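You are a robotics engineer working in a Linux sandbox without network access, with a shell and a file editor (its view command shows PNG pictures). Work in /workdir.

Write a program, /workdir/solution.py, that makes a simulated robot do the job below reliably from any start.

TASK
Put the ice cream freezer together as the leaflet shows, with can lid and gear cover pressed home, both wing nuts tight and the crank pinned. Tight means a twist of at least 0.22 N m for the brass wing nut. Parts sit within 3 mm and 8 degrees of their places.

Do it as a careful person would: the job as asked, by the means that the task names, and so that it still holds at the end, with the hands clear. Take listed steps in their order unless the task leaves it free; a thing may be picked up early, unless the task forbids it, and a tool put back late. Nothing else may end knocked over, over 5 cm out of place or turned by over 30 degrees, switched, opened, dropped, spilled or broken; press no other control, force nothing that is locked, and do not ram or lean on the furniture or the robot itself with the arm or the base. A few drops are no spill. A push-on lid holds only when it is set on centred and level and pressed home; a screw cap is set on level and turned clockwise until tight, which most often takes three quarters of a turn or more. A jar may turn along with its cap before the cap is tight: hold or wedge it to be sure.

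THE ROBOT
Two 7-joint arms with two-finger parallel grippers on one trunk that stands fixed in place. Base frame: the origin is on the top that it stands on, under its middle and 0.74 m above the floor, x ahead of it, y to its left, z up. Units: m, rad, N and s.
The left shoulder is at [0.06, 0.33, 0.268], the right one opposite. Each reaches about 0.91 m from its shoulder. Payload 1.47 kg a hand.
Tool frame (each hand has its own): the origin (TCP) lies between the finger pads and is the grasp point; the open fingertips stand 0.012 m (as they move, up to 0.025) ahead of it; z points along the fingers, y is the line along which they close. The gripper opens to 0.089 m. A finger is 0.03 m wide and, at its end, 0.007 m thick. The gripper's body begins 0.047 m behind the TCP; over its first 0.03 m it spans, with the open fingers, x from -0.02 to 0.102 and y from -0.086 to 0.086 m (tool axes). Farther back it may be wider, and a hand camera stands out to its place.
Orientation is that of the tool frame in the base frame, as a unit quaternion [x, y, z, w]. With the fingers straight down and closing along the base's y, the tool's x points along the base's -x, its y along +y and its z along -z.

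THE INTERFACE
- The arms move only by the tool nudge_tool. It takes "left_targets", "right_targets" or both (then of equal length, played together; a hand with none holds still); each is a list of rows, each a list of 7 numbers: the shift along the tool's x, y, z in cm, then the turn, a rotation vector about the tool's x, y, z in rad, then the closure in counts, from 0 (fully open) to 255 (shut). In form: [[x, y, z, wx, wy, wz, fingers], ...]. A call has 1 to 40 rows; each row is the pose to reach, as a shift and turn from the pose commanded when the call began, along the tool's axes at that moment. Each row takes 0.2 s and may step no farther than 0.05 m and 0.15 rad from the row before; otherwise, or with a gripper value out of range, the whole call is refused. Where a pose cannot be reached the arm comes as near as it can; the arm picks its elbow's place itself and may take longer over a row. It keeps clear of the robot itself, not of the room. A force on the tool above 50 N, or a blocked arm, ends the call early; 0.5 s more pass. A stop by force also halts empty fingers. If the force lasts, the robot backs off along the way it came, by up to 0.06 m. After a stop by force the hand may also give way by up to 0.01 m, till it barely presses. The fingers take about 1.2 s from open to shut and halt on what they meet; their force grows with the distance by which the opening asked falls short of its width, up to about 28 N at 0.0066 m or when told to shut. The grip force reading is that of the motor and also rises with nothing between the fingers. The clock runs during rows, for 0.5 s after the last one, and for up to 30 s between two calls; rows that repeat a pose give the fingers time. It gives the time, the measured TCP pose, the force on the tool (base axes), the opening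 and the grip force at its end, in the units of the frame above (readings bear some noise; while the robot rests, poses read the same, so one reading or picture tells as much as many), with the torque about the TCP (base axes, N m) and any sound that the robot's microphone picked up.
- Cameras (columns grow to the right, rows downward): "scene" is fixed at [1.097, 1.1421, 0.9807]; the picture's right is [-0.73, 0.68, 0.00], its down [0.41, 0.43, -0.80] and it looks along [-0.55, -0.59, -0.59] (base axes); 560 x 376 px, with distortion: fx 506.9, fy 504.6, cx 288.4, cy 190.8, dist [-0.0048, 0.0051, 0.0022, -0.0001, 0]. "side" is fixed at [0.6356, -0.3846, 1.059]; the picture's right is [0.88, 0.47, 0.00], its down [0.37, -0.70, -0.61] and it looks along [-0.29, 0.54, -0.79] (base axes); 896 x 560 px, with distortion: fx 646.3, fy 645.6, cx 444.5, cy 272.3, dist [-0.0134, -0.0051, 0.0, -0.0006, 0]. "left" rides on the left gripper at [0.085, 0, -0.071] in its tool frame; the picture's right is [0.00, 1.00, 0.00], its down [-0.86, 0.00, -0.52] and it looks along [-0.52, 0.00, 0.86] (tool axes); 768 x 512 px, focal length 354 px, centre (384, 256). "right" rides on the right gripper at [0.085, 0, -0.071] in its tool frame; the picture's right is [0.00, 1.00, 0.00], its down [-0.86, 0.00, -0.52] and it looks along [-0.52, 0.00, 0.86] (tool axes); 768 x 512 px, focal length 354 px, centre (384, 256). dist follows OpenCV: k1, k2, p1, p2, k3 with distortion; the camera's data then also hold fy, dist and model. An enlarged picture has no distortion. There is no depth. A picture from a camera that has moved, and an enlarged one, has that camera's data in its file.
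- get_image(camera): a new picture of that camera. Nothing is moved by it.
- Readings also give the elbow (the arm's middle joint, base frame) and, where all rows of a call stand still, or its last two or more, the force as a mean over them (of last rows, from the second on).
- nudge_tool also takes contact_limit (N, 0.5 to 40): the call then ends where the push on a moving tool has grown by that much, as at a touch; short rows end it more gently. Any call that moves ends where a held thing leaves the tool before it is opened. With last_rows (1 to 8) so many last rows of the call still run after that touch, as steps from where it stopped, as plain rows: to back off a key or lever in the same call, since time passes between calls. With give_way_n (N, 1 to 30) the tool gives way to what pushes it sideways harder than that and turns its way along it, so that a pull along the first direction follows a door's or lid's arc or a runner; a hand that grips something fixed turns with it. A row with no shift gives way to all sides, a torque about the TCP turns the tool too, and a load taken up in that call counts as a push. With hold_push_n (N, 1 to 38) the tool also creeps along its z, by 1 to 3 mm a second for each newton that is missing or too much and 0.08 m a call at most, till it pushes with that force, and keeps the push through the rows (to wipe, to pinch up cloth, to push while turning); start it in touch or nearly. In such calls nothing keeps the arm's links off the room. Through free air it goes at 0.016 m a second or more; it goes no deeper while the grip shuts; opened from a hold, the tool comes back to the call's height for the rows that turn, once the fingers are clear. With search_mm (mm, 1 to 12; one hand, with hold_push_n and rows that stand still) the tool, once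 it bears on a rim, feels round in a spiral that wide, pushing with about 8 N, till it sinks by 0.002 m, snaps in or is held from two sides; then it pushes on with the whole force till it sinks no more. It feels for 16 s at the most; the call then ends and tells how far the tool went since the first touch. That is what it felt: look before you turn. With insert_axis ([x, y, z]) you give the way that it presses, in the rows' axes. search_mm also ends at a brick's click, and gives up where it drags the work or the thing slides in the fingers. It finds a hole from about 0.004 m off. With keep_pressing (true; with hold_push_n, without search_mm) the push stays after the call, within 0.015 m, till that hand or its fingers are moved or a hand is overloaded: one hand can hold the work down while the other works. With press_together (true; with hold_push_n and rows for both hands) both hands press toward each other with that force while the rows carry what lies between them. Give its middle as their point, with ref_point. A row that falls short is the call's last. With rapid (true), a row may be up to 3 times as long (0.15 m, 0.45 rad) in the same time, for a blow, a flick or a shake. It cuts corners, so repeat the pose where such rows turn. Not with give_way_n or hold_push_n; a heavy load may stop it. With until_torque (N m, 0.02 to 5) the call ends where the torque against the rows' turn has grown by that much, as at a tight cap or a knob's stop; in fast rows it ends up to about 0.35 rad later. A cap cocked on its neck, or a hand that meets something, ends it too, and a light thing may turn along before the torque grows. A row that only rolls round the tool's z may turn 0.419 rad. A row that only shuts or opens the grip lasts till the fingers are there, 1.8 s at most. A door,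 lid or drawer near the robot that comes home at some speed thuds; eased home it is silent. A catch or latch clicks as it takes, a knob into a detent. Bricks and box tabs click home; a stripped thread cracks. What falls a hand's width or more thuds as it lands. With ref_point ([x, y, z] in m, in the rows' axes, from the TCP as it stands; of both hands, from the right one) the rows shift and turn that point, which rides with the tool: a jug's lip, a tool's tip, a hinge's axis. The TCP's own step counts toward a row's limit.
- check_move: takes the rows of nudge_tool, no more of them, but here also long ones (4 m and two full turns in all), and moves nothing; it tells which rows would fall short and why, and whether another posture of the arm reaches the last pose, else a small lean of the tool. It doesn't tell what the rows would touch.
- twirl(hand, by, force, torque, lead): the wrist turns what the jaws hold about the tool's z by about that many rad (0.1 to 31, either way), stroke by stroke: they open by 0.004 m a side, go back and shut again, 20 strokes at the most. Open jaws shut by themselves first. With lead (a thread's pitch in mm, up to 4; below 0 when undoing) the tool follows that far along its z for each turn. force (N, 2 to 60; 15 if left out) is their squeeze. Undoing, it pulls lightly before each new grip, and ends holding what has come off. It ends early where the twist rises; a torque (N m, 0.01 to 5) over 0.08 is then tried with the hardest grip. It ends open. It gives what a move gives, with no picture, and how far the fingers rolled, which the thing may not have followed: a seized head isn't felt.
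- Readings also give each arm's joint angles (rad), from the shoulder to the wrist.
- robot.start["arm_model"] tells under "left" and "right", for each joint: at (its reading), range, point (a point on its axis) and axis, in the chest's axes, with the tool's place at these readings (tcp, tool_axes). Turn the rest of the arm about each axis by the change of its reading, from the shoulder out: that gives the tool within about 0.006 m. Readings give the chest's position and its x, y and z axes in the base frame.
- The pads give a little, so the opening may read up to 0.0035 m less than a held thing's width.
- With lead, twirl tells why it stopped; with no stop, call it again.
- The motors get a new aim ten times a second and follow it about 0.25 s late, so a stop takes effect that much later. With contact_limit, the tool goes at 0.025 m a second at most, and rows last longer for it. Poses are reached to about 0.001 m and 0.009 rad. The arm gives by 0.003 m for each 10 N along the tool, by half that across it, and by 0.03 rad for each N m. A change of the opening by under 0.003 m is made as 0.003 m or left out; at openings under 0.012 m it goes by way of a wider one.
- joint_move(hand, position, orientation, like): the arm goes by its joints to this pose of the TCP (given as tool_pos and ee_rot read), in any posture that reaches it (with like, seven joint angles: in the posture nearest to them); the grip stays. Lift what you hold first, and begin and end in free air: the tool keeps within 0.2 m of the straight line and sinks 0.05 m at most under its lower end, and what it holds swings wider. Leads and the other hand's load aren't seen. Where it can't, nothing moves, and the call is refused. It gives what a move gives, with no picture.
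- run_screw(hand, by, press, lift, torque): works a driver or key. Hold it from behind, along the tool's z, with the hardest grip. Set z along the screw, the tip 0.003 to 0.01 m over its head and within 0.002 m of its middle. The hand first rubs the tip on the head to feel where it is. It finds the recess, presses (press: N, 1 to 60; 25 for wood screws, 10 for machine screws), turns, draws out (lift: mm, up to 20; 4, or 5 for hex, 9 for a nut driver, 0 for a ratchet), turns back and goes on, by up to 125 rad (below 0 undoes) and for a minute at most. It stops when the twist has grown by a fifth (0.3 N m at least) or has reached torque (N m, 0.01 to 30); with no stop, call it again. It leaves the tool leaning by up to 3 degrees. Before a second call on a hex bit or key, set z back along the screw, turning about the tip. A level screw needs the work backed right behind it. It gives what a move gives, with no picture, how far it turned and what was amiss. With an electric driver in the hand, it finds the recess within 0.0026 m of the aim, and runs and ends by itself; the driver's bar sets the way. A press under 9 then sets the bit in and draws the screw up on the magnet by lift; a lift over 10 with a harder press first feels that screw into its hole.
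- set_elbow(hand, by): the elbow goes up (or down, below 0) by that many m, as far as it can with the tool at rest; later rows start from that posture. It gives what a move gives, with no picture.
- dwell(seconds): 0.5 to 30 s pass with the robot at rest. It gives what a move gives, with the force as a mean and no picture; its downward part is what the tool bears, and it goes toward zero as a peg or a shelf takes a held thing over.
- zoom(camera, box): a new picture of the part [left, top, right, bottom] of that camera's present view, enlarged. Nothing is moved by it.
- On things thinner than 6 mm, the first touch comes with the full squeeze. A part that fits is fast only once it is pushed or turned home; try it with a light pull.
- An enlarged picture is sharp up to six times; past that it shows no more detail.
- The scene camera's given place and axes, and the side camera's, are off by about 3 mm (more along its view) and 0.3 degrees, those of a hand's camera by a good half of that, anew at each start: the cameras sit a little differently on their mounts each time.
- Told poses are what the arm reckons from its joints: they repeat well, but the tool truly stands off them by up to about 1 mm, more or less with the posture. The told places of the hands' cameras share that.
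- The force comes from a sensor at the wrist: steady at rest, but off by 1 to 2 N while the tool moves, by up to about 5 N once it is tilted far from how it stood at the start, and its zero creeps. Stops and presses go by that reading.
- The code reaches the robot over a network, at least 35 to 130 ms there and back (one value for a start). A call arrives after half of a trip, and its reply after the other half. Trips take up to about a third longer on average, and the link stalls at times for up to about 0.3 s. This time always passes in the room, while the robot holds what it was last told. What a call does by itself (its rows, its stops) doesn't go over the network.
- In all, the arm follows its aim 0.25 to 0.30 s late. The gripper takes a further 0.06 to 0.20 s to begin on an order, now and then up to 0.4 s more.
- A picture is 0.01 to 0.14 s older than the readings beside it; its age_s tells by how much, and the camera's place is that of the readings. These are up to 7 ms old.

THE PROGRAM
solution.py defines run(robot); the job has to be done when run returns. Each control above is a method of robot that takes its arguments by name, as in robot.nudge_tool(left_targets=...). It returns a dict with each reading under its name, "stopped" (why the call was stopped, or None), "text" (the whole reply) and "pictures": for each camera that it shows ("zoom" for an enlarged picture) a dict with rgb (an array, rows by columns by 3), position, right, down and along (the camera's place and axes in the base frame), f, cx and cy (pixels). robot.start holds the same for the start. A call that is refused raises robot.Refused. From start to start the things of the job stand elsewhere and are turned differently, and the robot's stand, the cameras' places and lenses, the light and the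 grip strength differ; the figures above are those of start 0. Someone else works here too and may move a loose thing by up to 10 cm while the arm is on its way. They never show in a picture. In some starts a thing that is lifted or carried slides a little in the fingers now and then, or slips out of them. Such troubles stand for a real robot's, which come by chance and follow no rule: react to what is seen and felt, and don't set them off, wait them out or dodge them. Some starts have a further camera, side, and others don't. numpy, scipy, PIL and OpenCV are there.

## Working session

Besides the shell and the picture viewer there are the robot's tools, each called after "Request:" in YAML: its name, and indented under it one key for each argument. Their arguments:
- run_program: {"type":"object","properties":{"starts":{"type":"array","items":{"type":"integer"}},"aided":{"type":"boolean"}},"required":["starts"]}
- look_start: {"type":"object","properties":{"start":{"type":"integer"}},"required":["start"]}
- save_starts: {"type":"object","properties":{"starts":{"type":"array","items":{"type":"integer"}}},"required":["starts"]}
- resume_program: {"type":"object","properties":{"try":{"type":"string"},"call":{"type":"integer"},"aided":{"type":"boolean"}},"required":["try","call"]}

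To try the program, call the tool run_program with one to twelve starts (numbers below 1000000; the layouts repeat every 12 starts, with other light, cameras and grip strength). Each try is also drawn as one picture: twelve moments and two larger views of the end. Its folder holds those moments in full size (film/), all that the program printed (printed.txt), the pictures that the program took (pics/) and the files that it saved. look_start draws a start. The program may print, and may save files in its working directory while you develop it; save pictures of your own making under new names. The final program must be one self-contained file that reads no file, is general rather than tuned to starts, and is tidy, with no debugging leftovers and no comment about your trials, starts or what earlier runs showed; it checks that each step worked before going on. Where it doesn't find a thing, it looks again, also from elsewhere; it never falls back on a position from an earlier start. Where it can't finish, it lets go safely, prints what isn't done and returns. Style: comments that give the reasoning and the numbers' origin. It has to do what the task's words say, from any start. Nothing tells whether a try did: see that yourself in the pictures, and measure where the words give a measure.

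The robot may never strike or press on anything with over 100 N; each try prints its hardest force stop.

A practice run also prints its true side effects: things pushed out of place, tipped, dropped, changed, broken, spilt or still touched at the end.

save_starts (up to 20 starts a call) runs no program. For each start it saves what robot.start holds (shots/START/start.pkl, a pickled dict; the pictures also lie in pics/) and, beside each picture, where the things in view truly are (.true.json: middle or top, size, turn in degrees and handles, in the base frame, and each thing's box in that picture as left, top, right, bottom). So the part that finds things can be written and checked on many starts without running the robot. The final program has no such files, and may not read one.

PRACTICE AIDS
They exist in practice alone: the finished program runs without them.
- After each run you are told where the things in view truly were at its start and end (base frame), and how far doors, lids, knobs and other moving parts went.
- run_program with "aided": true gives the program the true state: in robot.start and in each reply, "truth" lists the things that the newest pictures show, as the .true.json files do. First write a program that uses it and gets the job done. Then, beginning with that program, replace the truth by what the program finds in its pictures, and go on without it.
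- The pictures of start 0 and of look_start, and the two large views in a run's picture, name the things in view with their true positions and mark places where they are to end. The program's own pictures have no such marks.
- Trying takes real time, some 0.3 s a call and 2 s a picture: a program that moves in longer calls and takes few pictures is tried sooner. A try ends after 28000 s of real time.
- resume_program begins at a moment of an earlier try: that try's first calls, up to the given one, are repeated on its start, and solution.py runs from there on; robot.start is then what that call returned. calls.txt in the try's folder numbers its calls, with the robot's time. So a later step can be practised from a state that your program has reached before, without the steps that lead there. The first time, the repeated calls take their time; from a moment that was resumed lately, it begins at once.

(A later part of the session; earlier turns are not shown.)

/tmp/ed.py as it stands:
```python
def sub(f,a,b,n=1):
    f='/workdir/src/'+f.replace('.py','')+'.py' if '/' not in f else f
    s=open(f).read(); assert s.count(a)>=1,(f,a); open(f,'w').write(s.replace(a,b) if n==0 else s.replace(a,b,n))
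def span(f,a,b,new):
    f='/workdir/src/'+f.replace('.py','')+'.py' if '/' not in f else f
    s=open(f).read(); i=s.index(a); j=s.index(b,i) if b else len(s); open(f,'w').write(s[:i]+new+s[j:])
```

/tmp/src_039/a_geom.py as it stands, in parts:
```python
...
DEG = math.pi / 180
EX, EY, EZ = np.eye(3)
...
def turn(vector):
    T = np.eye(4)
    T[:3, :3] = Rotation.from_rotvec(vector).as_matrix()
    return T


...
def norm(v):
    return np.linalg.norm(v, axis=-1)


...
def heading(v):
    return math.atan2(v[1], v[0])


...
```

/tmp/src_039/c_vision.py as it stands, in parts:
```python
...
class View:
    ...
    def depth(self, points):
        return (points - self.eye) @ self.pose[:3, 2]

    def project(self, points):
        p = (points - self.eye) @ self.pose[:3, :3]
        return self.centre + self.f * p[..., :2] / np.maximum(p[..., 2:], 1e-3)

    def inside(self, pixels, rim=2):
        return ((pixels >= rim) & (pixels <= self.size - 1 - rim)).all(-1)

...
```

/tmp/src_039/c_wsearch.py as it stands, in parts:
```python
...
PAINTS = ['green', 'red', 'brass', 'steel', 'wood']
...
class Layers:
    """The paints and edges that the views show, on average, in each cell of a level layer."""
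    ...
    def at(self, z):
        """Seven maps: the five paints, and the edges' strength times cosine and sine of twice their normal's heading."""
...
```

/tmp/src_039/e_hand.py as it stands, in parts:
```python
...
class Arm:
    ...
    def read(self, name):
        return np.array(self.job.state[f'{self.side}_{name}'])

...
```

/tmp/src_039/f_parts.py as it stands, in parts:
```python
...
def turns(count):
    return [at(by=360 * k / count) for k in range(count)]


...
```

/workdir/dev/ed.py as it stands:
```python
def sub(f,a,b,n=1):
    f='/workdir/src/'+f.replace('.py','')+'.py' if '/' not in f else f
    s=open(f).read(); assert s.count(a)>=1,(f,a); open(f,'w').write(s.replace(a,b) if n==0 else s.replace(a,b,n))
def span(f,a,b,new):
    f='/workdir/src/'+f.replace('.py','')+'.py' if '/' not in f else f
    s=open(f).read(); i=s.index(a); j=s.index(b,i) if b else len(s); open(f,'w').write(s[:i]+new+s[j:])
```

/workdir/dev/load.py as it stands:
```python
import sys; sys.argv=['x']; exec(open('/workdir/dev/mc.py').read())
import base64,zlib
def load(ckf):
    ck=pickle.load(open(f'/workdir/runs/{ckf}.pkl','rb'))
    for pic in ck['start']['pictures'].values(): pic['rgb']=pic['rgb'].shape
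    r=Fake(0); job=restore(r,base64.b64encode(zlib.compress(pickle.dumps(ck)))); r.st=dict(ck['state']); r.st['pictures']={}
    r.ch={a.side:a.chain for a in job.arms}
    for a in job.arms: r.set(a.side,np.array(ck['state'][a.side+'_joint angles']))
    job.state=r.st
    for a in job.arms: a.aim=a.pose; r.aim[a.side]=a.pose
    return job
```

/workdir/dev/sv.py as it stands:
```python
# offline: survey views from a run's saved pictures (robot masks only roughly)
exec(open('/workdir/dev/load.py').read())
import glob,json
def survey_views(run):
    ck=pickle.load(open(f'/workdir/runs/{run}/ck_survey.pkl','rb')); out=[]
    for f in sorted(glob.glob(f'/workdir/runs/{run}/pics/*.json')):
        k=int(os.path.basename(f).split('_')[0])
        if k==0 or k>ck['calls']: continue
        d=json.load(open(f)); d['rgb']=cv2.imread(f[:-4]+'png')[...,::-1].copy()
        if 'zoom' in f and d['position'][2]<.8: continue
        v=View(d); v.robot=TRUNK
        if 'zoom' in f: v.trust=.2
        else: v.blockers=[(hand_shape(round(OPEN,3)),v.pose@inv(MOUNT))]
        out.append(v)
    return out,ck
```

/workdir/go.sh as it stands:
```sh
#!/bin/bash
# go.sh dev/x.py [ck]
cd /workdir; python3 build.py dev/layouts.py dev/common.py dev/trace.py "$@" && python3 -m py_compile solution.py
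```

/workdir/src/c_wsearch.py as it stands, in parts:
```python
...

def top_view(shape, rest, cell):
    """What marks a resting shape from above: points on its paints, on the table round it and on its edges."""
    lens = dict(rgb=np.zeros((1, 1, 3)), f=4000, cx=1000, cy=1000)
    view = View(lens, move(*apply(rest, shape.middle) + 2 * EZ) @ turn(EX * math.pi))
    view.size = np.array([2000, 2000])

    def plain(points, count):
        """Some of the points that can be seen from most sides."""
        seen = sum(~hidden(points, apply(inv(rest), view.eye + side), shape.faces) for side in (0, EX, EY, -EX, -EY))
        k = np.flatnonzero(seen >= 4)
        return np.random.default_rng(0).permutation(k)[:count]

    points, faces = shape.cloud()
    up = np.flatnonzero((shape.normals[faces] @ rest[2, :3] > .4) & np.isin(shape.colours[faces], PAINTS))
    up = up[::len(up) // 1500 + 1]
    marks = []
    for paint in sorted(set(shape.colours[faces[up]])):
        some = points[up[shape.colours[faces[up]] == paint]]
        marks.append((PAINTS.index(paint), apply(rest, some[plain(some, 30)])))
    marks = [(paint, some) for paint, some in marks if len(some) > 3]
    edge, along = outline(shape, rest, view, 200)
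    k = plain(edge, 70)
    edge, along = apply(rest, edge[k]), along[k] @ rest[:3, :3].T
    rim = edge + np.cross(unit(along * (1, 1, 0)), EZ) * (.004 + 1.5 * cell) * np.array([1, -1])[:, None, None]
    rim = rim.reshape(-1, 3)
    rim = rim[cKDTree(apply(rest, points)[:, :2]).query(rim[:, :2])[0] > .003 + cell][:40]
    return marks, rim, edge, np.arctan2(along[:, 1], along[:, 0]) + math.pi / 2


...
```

```bash
cd /workdir && cat > /tmp/e1.py <<'E'
exec(open('/workdir/dev/ed.py').read())
sub('c_wsearch','''def top_view(shape, rest, cell):''','''def table_sides(views):
    """The table's four sides as rows (inward normal, offset): its back, then round it anticlockwise.

    Where a side is hidden, it comes out too far in.
    """
    layers = Layers(views, np.full(2, -1.3), np.full(2, 1.3), .01)      # so the robot stands on cell 130, 130
    wood = np.uint8(layers.at(0)[PAINTS.index('wood')] > .5)
    labels = cv2.connectedComponents(cv2.morphologyEx(wood, cv2.MORPH_OPEN, np.ones((3, 3))), connectivity=4)[1]
    top = np.float32(labels == np.bincount(labels[120:160, 90:170].ravel(), wood[120:160, 90:170].ravel()).argmax())

    def widths(yaw):
        """How many cm of table lie on each line across and along it, if it is turned by yaw (degrees)."""
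        flat = cv2.warpAffine(cv2.GaussianBlur(top, (0, 0), 1), cv2.getRotationMatrix2D((130, 130), -yaw, 1), top.shape)
        return flat.sum(1), flat.sum(0)

    # The right turn makes the edges steepest. Both arms stand on the table, so that is under 70 degrees.
    yaw = max(np.arange(-70, 70, .25), key=lambda yaw: norm(np.diff(widths(yaw)[0])))
    x, y = (np.flatnonzero(width > 25)[[0, -1]] * .01 - 1.3 for width in widths(yaw))
    normals = [(turn(EZ * yaw * DEG) @ T)[:3, 0] for T in turns(4)]
    return np.c_[normals, (x[0], y[0], -x[1], -y[1])]


def top_view(shape, rest, cell):''')
E
python3 /tmp/e1.py && ./go.sh && cat > /tmp/w4.py <<'E'
exec(open('/workdir/dev/sv.py').read())
import time
runs=sorted((os.path.basename(d) for d in glob.glob('/workdir/runs/03[569]_start*')),key=lambda r:int(r.split('start')[1])%12)
for run in runs:
    try: views,ck=survey_views(run)
    except Exception: continue
    out=[]
    for vs in (views,views[:-2],views[:4]):
        t=time.time(); S=table_sides(vs); n,o=S[:,:3],S[:,3]
        out.append(f'{heading(n[0])/DEG:6.2f} {np.round(o,2)}')
    say(run,int(run.split('start')[1])%12,' | '.join(out),round(time.time()-t,1))
E
timeout 900 python3 /tmp/w4.py
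```

```text
036_start60 0   0.00 [-0.22 -0.45 -0.52 -0.95] |   0.00 [-0.22 -0.45 -0.52 -0.95] |   0.00 [-0.22 -0.45 -0.54 -0.94] 0.3
039_start72 0   0.00 [-0.22 -0.44 -0.52 -0.94] |   0.00 [-0.22 -0.44 -0.52 -0.94] |  -0.75 [ 0.02 -0.44 -0.51 -0.93] 0.3
036_start61 1   0.00 [-0.27 -0.39 -0.48 -1.01] |   0.00 [-0.27 -0.39 -0.48 -1.01] |   0.00 [-0.24 -0.38 -0.48 -0.98] 0.3
039_start73 1   0.00 [-0.27 -0.4  -0.47 -1.  ] |   0.00 [-0.27 -0.4  -0.47 -1.  ] |   0.00 [-0.17 -0.41 -0.47 -0.98] 0.3
039_start74 2   0.00 [-0.22 -0.44 -0.52 -0.95] |   0.00 [-0.22 -0.44 -0.52 -0.95] |   0.00 [-0.22 -0.44 -0.52 -0.97] 0.3
036_start62 2   0.00 [-0.2  -0.43 -0.52 -0.94] |   0.00 [-0.1  -0.43 -0.52 -0.94] |   0.00 [-0.2  -0.42 -0.53 -0.96] 0.3
036_start63 3   0.00 [-0.22 -0.45 -0.52 -0.94] |   0.00 [-0.21 -0.45 -0.52 -0.94] |   0.00 [-0.17 -0.46 -0.52 -0.94] 0.3
039_start75 3   0.00 [-0.22 -0.44 -0.52 -0.95] |   0.00 [-0.22 -0.44 -0.52 -0.95] |   0.00 [-0.11 -0.44 -0.52 -0.93] 0.3
039_start76 4   0.00 [-0.22 -0.45 -0.52 -0.94] |   0.00 [-0.22 -0.45 -0.52 -0.94] |   0.00 [-0.21 -0.45 -0.53 -0.94] 0.3
036_start64 4   0.00 [-0.22 -0.44 -0.52 -0.95] |   0.00 [-0.11 -0.44 -0.52 -0.95] |   0.00 [-0.2  -0.44 -0.53 -0.94] 0.3
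036_start65 5   0.00 [-0.23 -0.45 -0.52 -0.95] |   0.00 [-0.23 -0.45 -0.52 -0.95] |   0.00 [-0.1  -0.45 -0.52 -0.94] 0.3
039_start77 5   0.00 [-0.22 -0.45 -0.52 -0.96] |   0.00 [-0.22 -0.45 -0.52 -0.96] |   0.00 [-0.13 -0.45 -0.51 -0.93] 0.3
036_start66 6 -44.50 [-0.27 -0.4  -0.48 -1.  ] | -44.50 [-0.26 -0.4  -0.48 -1.  ] | -45.00 [-0.26 -0.4  -0.48 -0.93] 0.3
039_start67 7   0.00 [-0.22 -0.45 -0.52 -0.95] |   0.00 [-0.22 -0.45 -0.52 -0.95] |   0.00 [-0.2  -0.44 -0.53 -0.94] 0.3
039_start68 8   0.00 [-0.23 -0.45 -0.52 -0.94] |   0.00 [-0.23 -0.45 -0.52 -0.94] |   0.00 [-0.22 -0.28 -0.53 -0.94] 0.3
036_start69 9 -45.25 [-0.32 -0.24 -0.42 -1.15] | -45.25 [-0.32 -0.24 -0.42 -1.15] | -45.00 [-0.31 -0.22 -0.42 -1.06] 0.3
036_start58 10   0.00 [-0.23 -0.44 -0.52 -0.95] |   0.00 [-0.23 -0.44 -0.52 -0.95] |   0.00 [-0.1  -0.44 -0.53 -0.92] 0.3
039_start70 10   0.00 [-0.22 -0.45 -0.52 -0.95] |   0.00 [-0.22 -0.45 -0.52 -0.95] |   0.00 [-0.19 -0.45 -0.53 -0.93] 0.3
036_start59 11   0.00 [-0.22 -0.44 -0.52 -0.94] |   0.00 [-0.22 -0.44 -0.52 -0.94] |   0.00 [-0.22 -0.44 -0.53 -0.94] 0.3
039_start71 11  -0.75 [-0.23 -0.44 -0.52 -0.95] |  -0.75 [-0.23 -0.44 -0.52 -0.95] |   0.00 [-0.23 -0.27 -0.53 -0.96] 0.3
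```

```bash
cd /workdir && cat > /tmp/w6.py <<'E'
exec(open('/workdir/dev/sv.py').read())
# blue box: carve by blue pixels
for run in ['039_start72','039_start73','039_start74','039_start75','039_start76','039_start77','036_start66','039_start67','039_start68','036_start69','039_start70','039_start71']:
    views,ck=survey_views(run)
    g=np.mgrid[-.5:.3:.01,-.7:.4:.01,0:.4:.01].reshape(3,-1).T
    eyes={}
    for v in views:
        rgb=v.rgb.astype(int); blue=np.uint8((rgb[...,2]>rgb[...,0]*1.5+12)&(rgb[...,2]>70))
        blue=cv2.morphologyEx(blue,cv2.MORPH_OPEN,np.ones((3,3)))
        n,lab,st,_=cv2.connectedComponentsWithStats(cv2.dilate(blue,np.ones((41,41))))
        if n<2: continue
        k=1+np.argmax([blue[lab==i].sum() for i in range(1,n)])
        if blue[lab==k].sum()<400: continue
        hull=cv2.convexHull(np.argwhere((blue>0)&(lab==k))[:,::-1].astype(np.int32)); m=np.zeros_like(blue); cv2.fillConvexPoly(m,hull,1)
        px=v.project(g); ok=v.inside(px)&(v.depth(g)>.05); u,w=np.round(px[ok]).astype(int).T
        hit=np.zeros(len(g),bool); hit[ok]=m[w,u]>0
        key=tuple(np.round(v.eye,1)); eyes[key]=eyes.get(key,False)|hit
    c=sum(h.astype(int) for h in eyes.values())
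    if len(eyes)<2: say(run,len(eyes)); continue
    p=g[c>=max(2,c.max()-0)]
    say(run,len(eyes),c.max(),len(p),np.round(p.min(0),2) if len(p) else '',np.round(p.max(0),2) if len(p) else '')
E
timeout 900 python3 /tmp/w6.py; grep -n "ahead\|\.wall\|\.table\|overhang\|ConvexHull" src/*.py dev/*.py | cut -c1-190
```

```text
039_start72 1
039_start73 2 2 94 [-0.23 -0.26  0.14] [-0.08 -0.2   0.25]
039_start74 2 2 1415 [-0.23 -0.39  0.  ] [ 0.13 -0.04  0.39]
039_start75 3 2 538 [-0.21 -0.36  0.  ] [ 0.08 -0.08  0.34]
039_start76 4 3 27 [-0.13 -0.27  0.12] [-0.06 -0.24  0.24]
039_start77 2 1 0  
036_start66 2 2 7484 [-0.5  -0.18  0.  ] [0.29 0.05 0.39]
039_start67 2 2 1828 [-0.41 -0.6   0.  ] [ 0.02 -0.15  0.3 ]
039_start68 1
036_start69 1
039_start70 1
039_start71 0
src/a_geom.py:10:from scipy.spatial import ConvexHull, cKDTree
src/d_arm.py:30:    """How far the fingertips stand ahead of the TCP: they swing on links 0.055 m long."""
src/d_arm.py:151:        self.chain, self.wall = arm.chain, arm.job.wall
src/d_arm.py:213:        for normal, offset in self.wall:
src/g_plan.py:100:        return sorted(stops, key=lambda stop: self.job.overhang(apply(stop, self.shape.corners)).max() > .03)
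src/h_job.py:21:        self.ahead = None                   # the level direction away from the wall
src/h_job.py:22:        self.wall = [(EX, -.14)]            # until it is known, nothing low goes far behind the feet
src/h_job.py:23:        self.table = None                   # the lines round the area that is known to be table
src/h_job.py:55:        if self.ahead is None:              # the tub is set out square to the table
src/h_job.py:56:            self.ahead = unit(self.places['tub'][:3, 0] * (1, 1, 0))
src/h_job.py:58:        self.table = ConvexHull(np.array([T[:3, 3] for T in self.places.values()] + feet)[:, :2]).equations
src/h_job.py:60:        backs = [self.ahead @ foot - .07 for foot in feet]
src/h_job.py:62:            backs.append((apply(self.places['leaflet'], [(-.193, y, 0) for y in (-.21, .21)]) @ self.ahead).min())
src/h_job.py:63:        self.wall = [(self.ahead, min(backs))]
src/h_job.py:65:    def overhang(self, points):
src/h_job.py:67:        return (points[:, :2] @ self.table[:, :2].T + self.table[:, 2]).max(1)
src/h_job.py:76:        return np.where((free > .02) & (reach > .2) & (self.overhang(points) < 0), merit, -9)
src/h_job.py:117:            out = heading(self.ahead) - mirror * 60 * DEG if arm is self.left else -30 * DEG
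dev/mc.py:47:        if tree.query(apply(T,sh.cloud()[0])*(1,1,0))[0].min()>.002 and norm(p-b)>.09 and all(n@p>o+.03 for n,o in job.wall) and min(norm(p-ar.chain.foot) for ar in job.arms)>.0
dev/trace.py:59:    if hasattr(job.table,'points'): job.table=ConvexHull(job.table.points).equations
dev/trace.py:111:    _search_all(self); log('WALL',self.wall[0][0].round(2),round(self.wall[0][1],3),'leaflet' in self.places and (apply(self.places['leaflet'],SHAPES['leaflet'].middle)*1e3)
```

```bash
cd /workdir && cat dev/mc.py dev/feas.py; sed -n 35,125p dev/trace.py
```

```text
# offline: run install() with perfect vision on a kinematic stand-in, from random dropped poses
import sys,os,io,contextlib,traceback
os.chdir('/tmp'); __name__='offline'
_argv=sys.argv; sys.argv=['x']; exec(open('/workdir/dev/feas.py').read()); sys.argv=_argv
LINES=[]
def log(*a): LINES.append(' '.join(f'{x:.4g}' if isinstance(x,float) else str(x) for x in a))
def print(*a,**k): LINES.append('PRINT '+' '.join(map(str,a)))
import builtins; say=lambda *a: builtins.print(*a,flush=True)
Job.call=_call
Job.locate=lambda s,arm,name,shift=0: None
Job.inspect=lambda s,arm: True
Job.snap=lambda s,arm,*a: (None,arm.pose)
Job.measure=lambda s,arm,name,guess,*a,**k: (guess,1.)
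Job.press=lambda s,arm,n: True
_fetch=Job.fetch
def fetch(s,name,visit): Fake.grip=visit.grip.width; return _fetch(s,name,visit)
Job.fetch=fetch
Fake.grip=0; _nudge=Fake.nudge_tool
def nudge(s,**k):
    r=_nudge(s,**k)
    for h in s.ch:
        if k.get(h+'_targets') and s.st[h+'_width']<s.grip-.003: s.st[h+'_width']=s.grip
    return s.st
Fake.nudge_tool=nudge
def insert(s,arm,seat,way,lean): arm.glide(seat@inv(arm.hold)); return 0.
Job.insert=insert
def screw(s,arm,name):
    s.places[name]=s.places['tub']@PARTS[name].seats[0]; arm.held=None; arm.jaws(WINGS_CLEAR); arm.glide(arm.aim@move(z=-BACK))
Job.screw=screw
def attempt(job,name):
    LINES.clear(); t=time.process_time()
    try: _install(job,name); ok=True
    except Trouble as e: ok=False
    plans=[l.split() for l in LINES if l.startswith('PLAN')]
    msgs={}
    for l in LINES:
        if l.startswith(('PRINT','FAKE')): k=l.replace('PRINT the ','').replace('; trying again',''); msgs[k]=msgs.get(k,0)+1
    return ok,' '.join(p[-1] if 'NONE' in p else p[p.index('grip')-1][0]+p[p.index('grip')+1] for p in plans[:7])+' %.0fs '%(time.process_time()-t)+(str(msgs) if msgs else '')
def drop(job,name,rng):
    """A random pose near the way from where the part lies to the tub."""
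    a,b=job.places[name][:3,3]*(1,1,0),job.places['tub'][:3,3]; sh=SHAPES[name]
    tree=cKDTree(np.concatenate([apply(T,SHAPES[o].cloud()[0]) for o,T in job.places.items() if o!=name]+[ar.chain.foot+.07*T[:3,0][None] for ar in job.arms for T in turns(24)])*(1,1,0))
    while 1:
        k=rng.integers(len(PARTS[name].rests)); R=PARTS[name].rests[k]
        p=a+rng.random()*(b-a)+np.r_[rng.normal(size=2)*.06,0]
        T=move(*p)@turn(EZ*rng.random()*7)@move(*-apply(R,sh.middle)*(1,1,0))@R
        if tree.query(apply(T,sh.cloud()[0])*(1,1,0))[0].min()>.002 and norm(p-b)>.09 and all(n@p>o+.03 for n,o in job.wall) and min(norm(p-ar.chain.foot) for ar in job.arms)>.08: return T,k
_cache={}
def stage(n,name):
    f=f'/tmp/mc_{n}.pkl'
    if not os.path.exists(f): j=setup(n); pickle.dump(j.places,open(f,'wb'))
    job=Job(Fake(n)); job.places=pickle.load(open(f,'rb')); job.take_stock(); job.choose_rests(); rest(job)
    for a in job.arms: a.aim=a.pose; job.robot.aim[a.side]=a.pose
    for o in ORDER[:ORDER.index(name)]: seat_it(job,o)
    return job
if sys.argv[0].endswith('mc.py'):
    mode=sys.argv[1]; names=[x.replace('_',' ') for x in sys.argv[2].split(',')] if sys.argv[2]!='all' else ORDER
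    for seed in map(int,sys.argv[3:]):
        for name in names:
            job=stage(seed%12,name); info=''
            if mode=='drop':
                T,k=drop(job,name,np.random.default_rng([seed,ORDER.index(name)])); job.places[name]=T
                m=apply(T,SHAPES[name].middle); info='rest%d tub%.0f foot%.0f'%(k,1e3*norm((m-job.places['tub'][:3,3])[:2]),1e3*min(norm(m-a.chain.foot) for a in job.arms))
            try: ok,txt=attempt(job,name)
            except Exception: ok,txt=False,traceback.format_exc()[-400:]
            say(seed,name,'ok' if ok else 'FAIL',info,txt)
import sys,os
os.chdir('/tmp'); __name__='offline'
exec(open('/workdir/solution.py').read()); exec(open('/workdir/dev/fake.py').read())
def rest(job):
    for a in job.arms: job.robot.set(a.side,a.rest)
    job.state=job.robot.st
def setup(n):
    job=Job(Fake(n)); job.places={k:ortho(T) for k,T in LAYOUTS[n%12].items()}; job.take_stock()
    T=job.places['crank']; job.places['crank']=T@turn(EY*-2.5*DEG)@at(by=3) if T[2,0]<0 else T
    old=job.places['tub']; job.places['tub']=_tub_move(job); job.shifted=(norm(job.places['tub'][:3,3]-old[:3,3])*1e3,rotvec(job.places['tub']@inv(old))[2]/DEG)
    job.choose_rests(); job.take_stock(); rest(job)
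    return job
def seat_it(job,name): job.places[name]=job.places[PARTS[name].base]@PARTS[name].seats[0]; job.assembly.append(name)
def feasible(job,name):
    t=time.time()
    for swing in (0,-70,90):
        job.choose_rests(swing*DEG); rest(job); P=Planner(job,name); r=_plan(P)
        if r: break
    sb=best([(P._once(P.seat,a,g)) for a in job.arms for g in P.part.grips if g.final])
    if sb is None: return f'| {name} NO SEAT '
    if r is None: return f'| {name} NO TAKE '
    c,take,stop=r
    return f'| {name} {take.arm.side[0]}{P.part.grips.index(take.grip)} d{P.depth}{"" if stop is None else "+"} {c:.0f} ({take.cost:.0f}/{sb.arm.side[0]}{sb.cost:.0f}) '+(f'sw{swing} ' if swing else '')+('%.0fs '%(time.time()-t) if time.time()-t>8 else '')
if sys.argv[0].endswith('feas.py'):
  for n in map(int,sys.argv[1:]):
    job=setup(n); out='%d: tub %.0f %.0f '%(n,*job.shifted)
    for name in ORDER:
        out+=feasible(job,name) if name[:3] in os.environ.get('ONLY',name) else ''; seat_it(job,name)
    print(out,flush=True)
    except Trouble as e: log('REFUSED',name,e,a if name!='nudge_tool' else ''); raise
    Dev.calls+=1
    if name not in('zoom','get_image','check_move','dwell'):
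        side=a.get('hand') or('left' if 'left_targets' in a else 'right'); f=sys._getframe(1)
        while f.f_code.co_name in('play','glide','swing','_carry','<genexpr>'): f=f.f_back
        extra=[l for l in r['text'].split('\n') if l and not l.startswith(('time_s','left_','right_','chest','hardest','stops so','truth','left joints','right joints'))]
        opts={k:v for k,v in a.items() if k not in('left_targets','right_targets','position','orientation','like','hand')}
        log(f'{Dev.calls} t={r["time_s"]:.1f} {f.f_code.co_name} {side[0]}',(np.array(r[side+'_tool_pos'])*1e3).round(1),'F',np.array(r[side+'_wrist_force']).round(1),'M',np.array(r[side+'_ft_torque']).round(3),f'w={r[side+"_width"]*1e3:.1f}',opts or '',' | '.join(extra)[:330])
        if name=='joint_move' and np.abs(np.array(r[side+'_joint angles'])-a['like']).max()>.1: log('   JOINTS',np.array(r[side+'_joint angles']),'asked',np.array(a['like']))
    return r
Job.call=call
def checkpoint(job,tag):
    if not LOG: return
    st={k:v for k,v in job.robot.start.items()}
    pickle.dump(dict(calls=Dev.calls,start=st,state={k:v for k,v in job.state.items() if k!='pictures'},job={k:(v if k!='failures' else [(a.side,T) for a,T in v]) for k,v in job.__dict__.items() if k not in('robot','state','arms','left','right')},
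        arms=[{k:(v if k!='grip' or v is None else v.__dict__) for k,v in a.__dict__.items() if k not in('job','other','chain')} for a in job.arms]),open(f'ck_{tag.replace(" ","")}.pkl','wb'))
class Proxy:
    def __init__(s,robot,start): s._r=robot; s.start=start
    def __getattr__(s,n): return getattr(s._r,n)
def restore(robot,blob):
    import base64,zlib
    ck=pickle.loads(zlib.decompress(base64.b64decode(blob)))
    for p in ck['start']['pictures'].values(): p['rgb']=np.zeros(p['rgb'],np.uint8)
    job=Job(Proxy(robot,ck['start'])); job.__dict__.update(ck['job']); job.state=robot.start; Dev.calls=ck['calls']
    if hasattr(job.table,'points'): job.table=ConvexHull(job.table.points).equations
    if job.home is None: job.home=job.stand=job.places['tub']
    job.failures=[(getattr(job,a),T) for a,T in job.failures]
    for a,d in zip(job.arms,ck['arms']):
        a.__dict__.update(d)
        if d.get('grip'): a.grip=Grip(**d['grip'])
    return job
_candidates=Job.candidates
def candidates(self,name,views,*a,**k):
    t=time.process_time(); r=_candidates(self,name,views,*a,**k)
    log('  detect',name,len(views),k or '',a[2:] or '',[(apply(T,SHAPES[name].middle)*1e3).round(0) for T in r[:2]],'%.1fs'%(time.process_time()-t))
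    if LOG and (a or k): pickle.dump(dict(name=name,views=[pack(v) for v in views],box=a,k=k,places=dict(self.places)),open(f'det{Dev.calls}_{name[:5].strip()}.pkl','wb'))
    return r
Job.candidates=candidates
def _detect(job,name,views):
    for T in _candidates(job,name,views): job.note(name,T); return True
def peek(arm,tag,*a):
    cv2.imwrite(f'p_{tag}.jpg',arm.picture(*a).rgb[...,::-1])

_insert=Job.insert
def insert(self,arm,seat,way,lean):
    r=_insert(self,arm,seat,way,lean); log('SHORT',arm.held,r*1e3,'lean',(lean*1e3).round(1)); return r
Job.insert=insert
_install=Job.install
def install(self,name):
    log('#### INSTALL',name); _install(self,name); b=PARTS[name].base
    T=inv(self.places[b])@self.places[name]; log('RESULT',name,'in',b,(T[:3,3]*1e3).round(1),(rotvec(T)/DEG).round(1),'t=%.0f wall %.0f cpu %.0f mem %d'%(self.state['time_s'],time.time()-Dev.t0,time.process_time(),__import__('resource').getrusage(0).ru_maxrss>>10))
Job.install=install
_plan=Planner.plan
def plan(self):
    t=time.process_time(); r=_plan(self)
    if r is None: log('PLAN',self.name,'NONE','%.1fs'%(time.process_time()-t)); return r
    c,take,stop=r; log('PLAN',self.name,'cost %.1f'%c,take.arm.side,'grip',self.part.grips.index(take.grip),'stop',stop is not None and (stop[:3,3]*1e3).round(),'%.1fs'%(time.process_time()-t)); return r
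Planner.plan=plan
_survey=Job.survey
def survey(self):
    _survey(self); log('SURVEY lost',list(self.lost),'t=%.0f'%self.state['time_s']); checkpoint(self,'survey')
Job.survey=survey
_advance=Job.advance
def advance(self,name):
    if not any(a.held for a in self.arms): checkpoint(self,f'{Dev.calls:04d}_{name}')
    return _advance(self,name)
Job.advance=advance
_tub_move=Job.tub_move
def tub_move(self):
    t=time.process_time(); T=_tub_move(self); old=self.places['tub']; log('TUBMOVE',((T[:3,3]-old[:3,3])*1e3).round(),'%.0f deg'%(rotvec(T@inv(old))[2]/DEG),'%.1fs'%(time.process_time()-t)); return T
Job.tub_move=tub_move
def print(*a,**k):
    import builtins; builtins.print(*a,**k)
    if LOG: log('PRINT',*a)
_search_all=Job.take_stock
def take_stock(self):
    _search_all(self); log('WALL',self.wall[0][0].round(2),round(self.wall[0][1],3),'leaflet' in self.places and (apply(self.places['leaflet'],SHAPES['leaflet'].middle)*1e3).round())
Job.take_stock=take_stock
```

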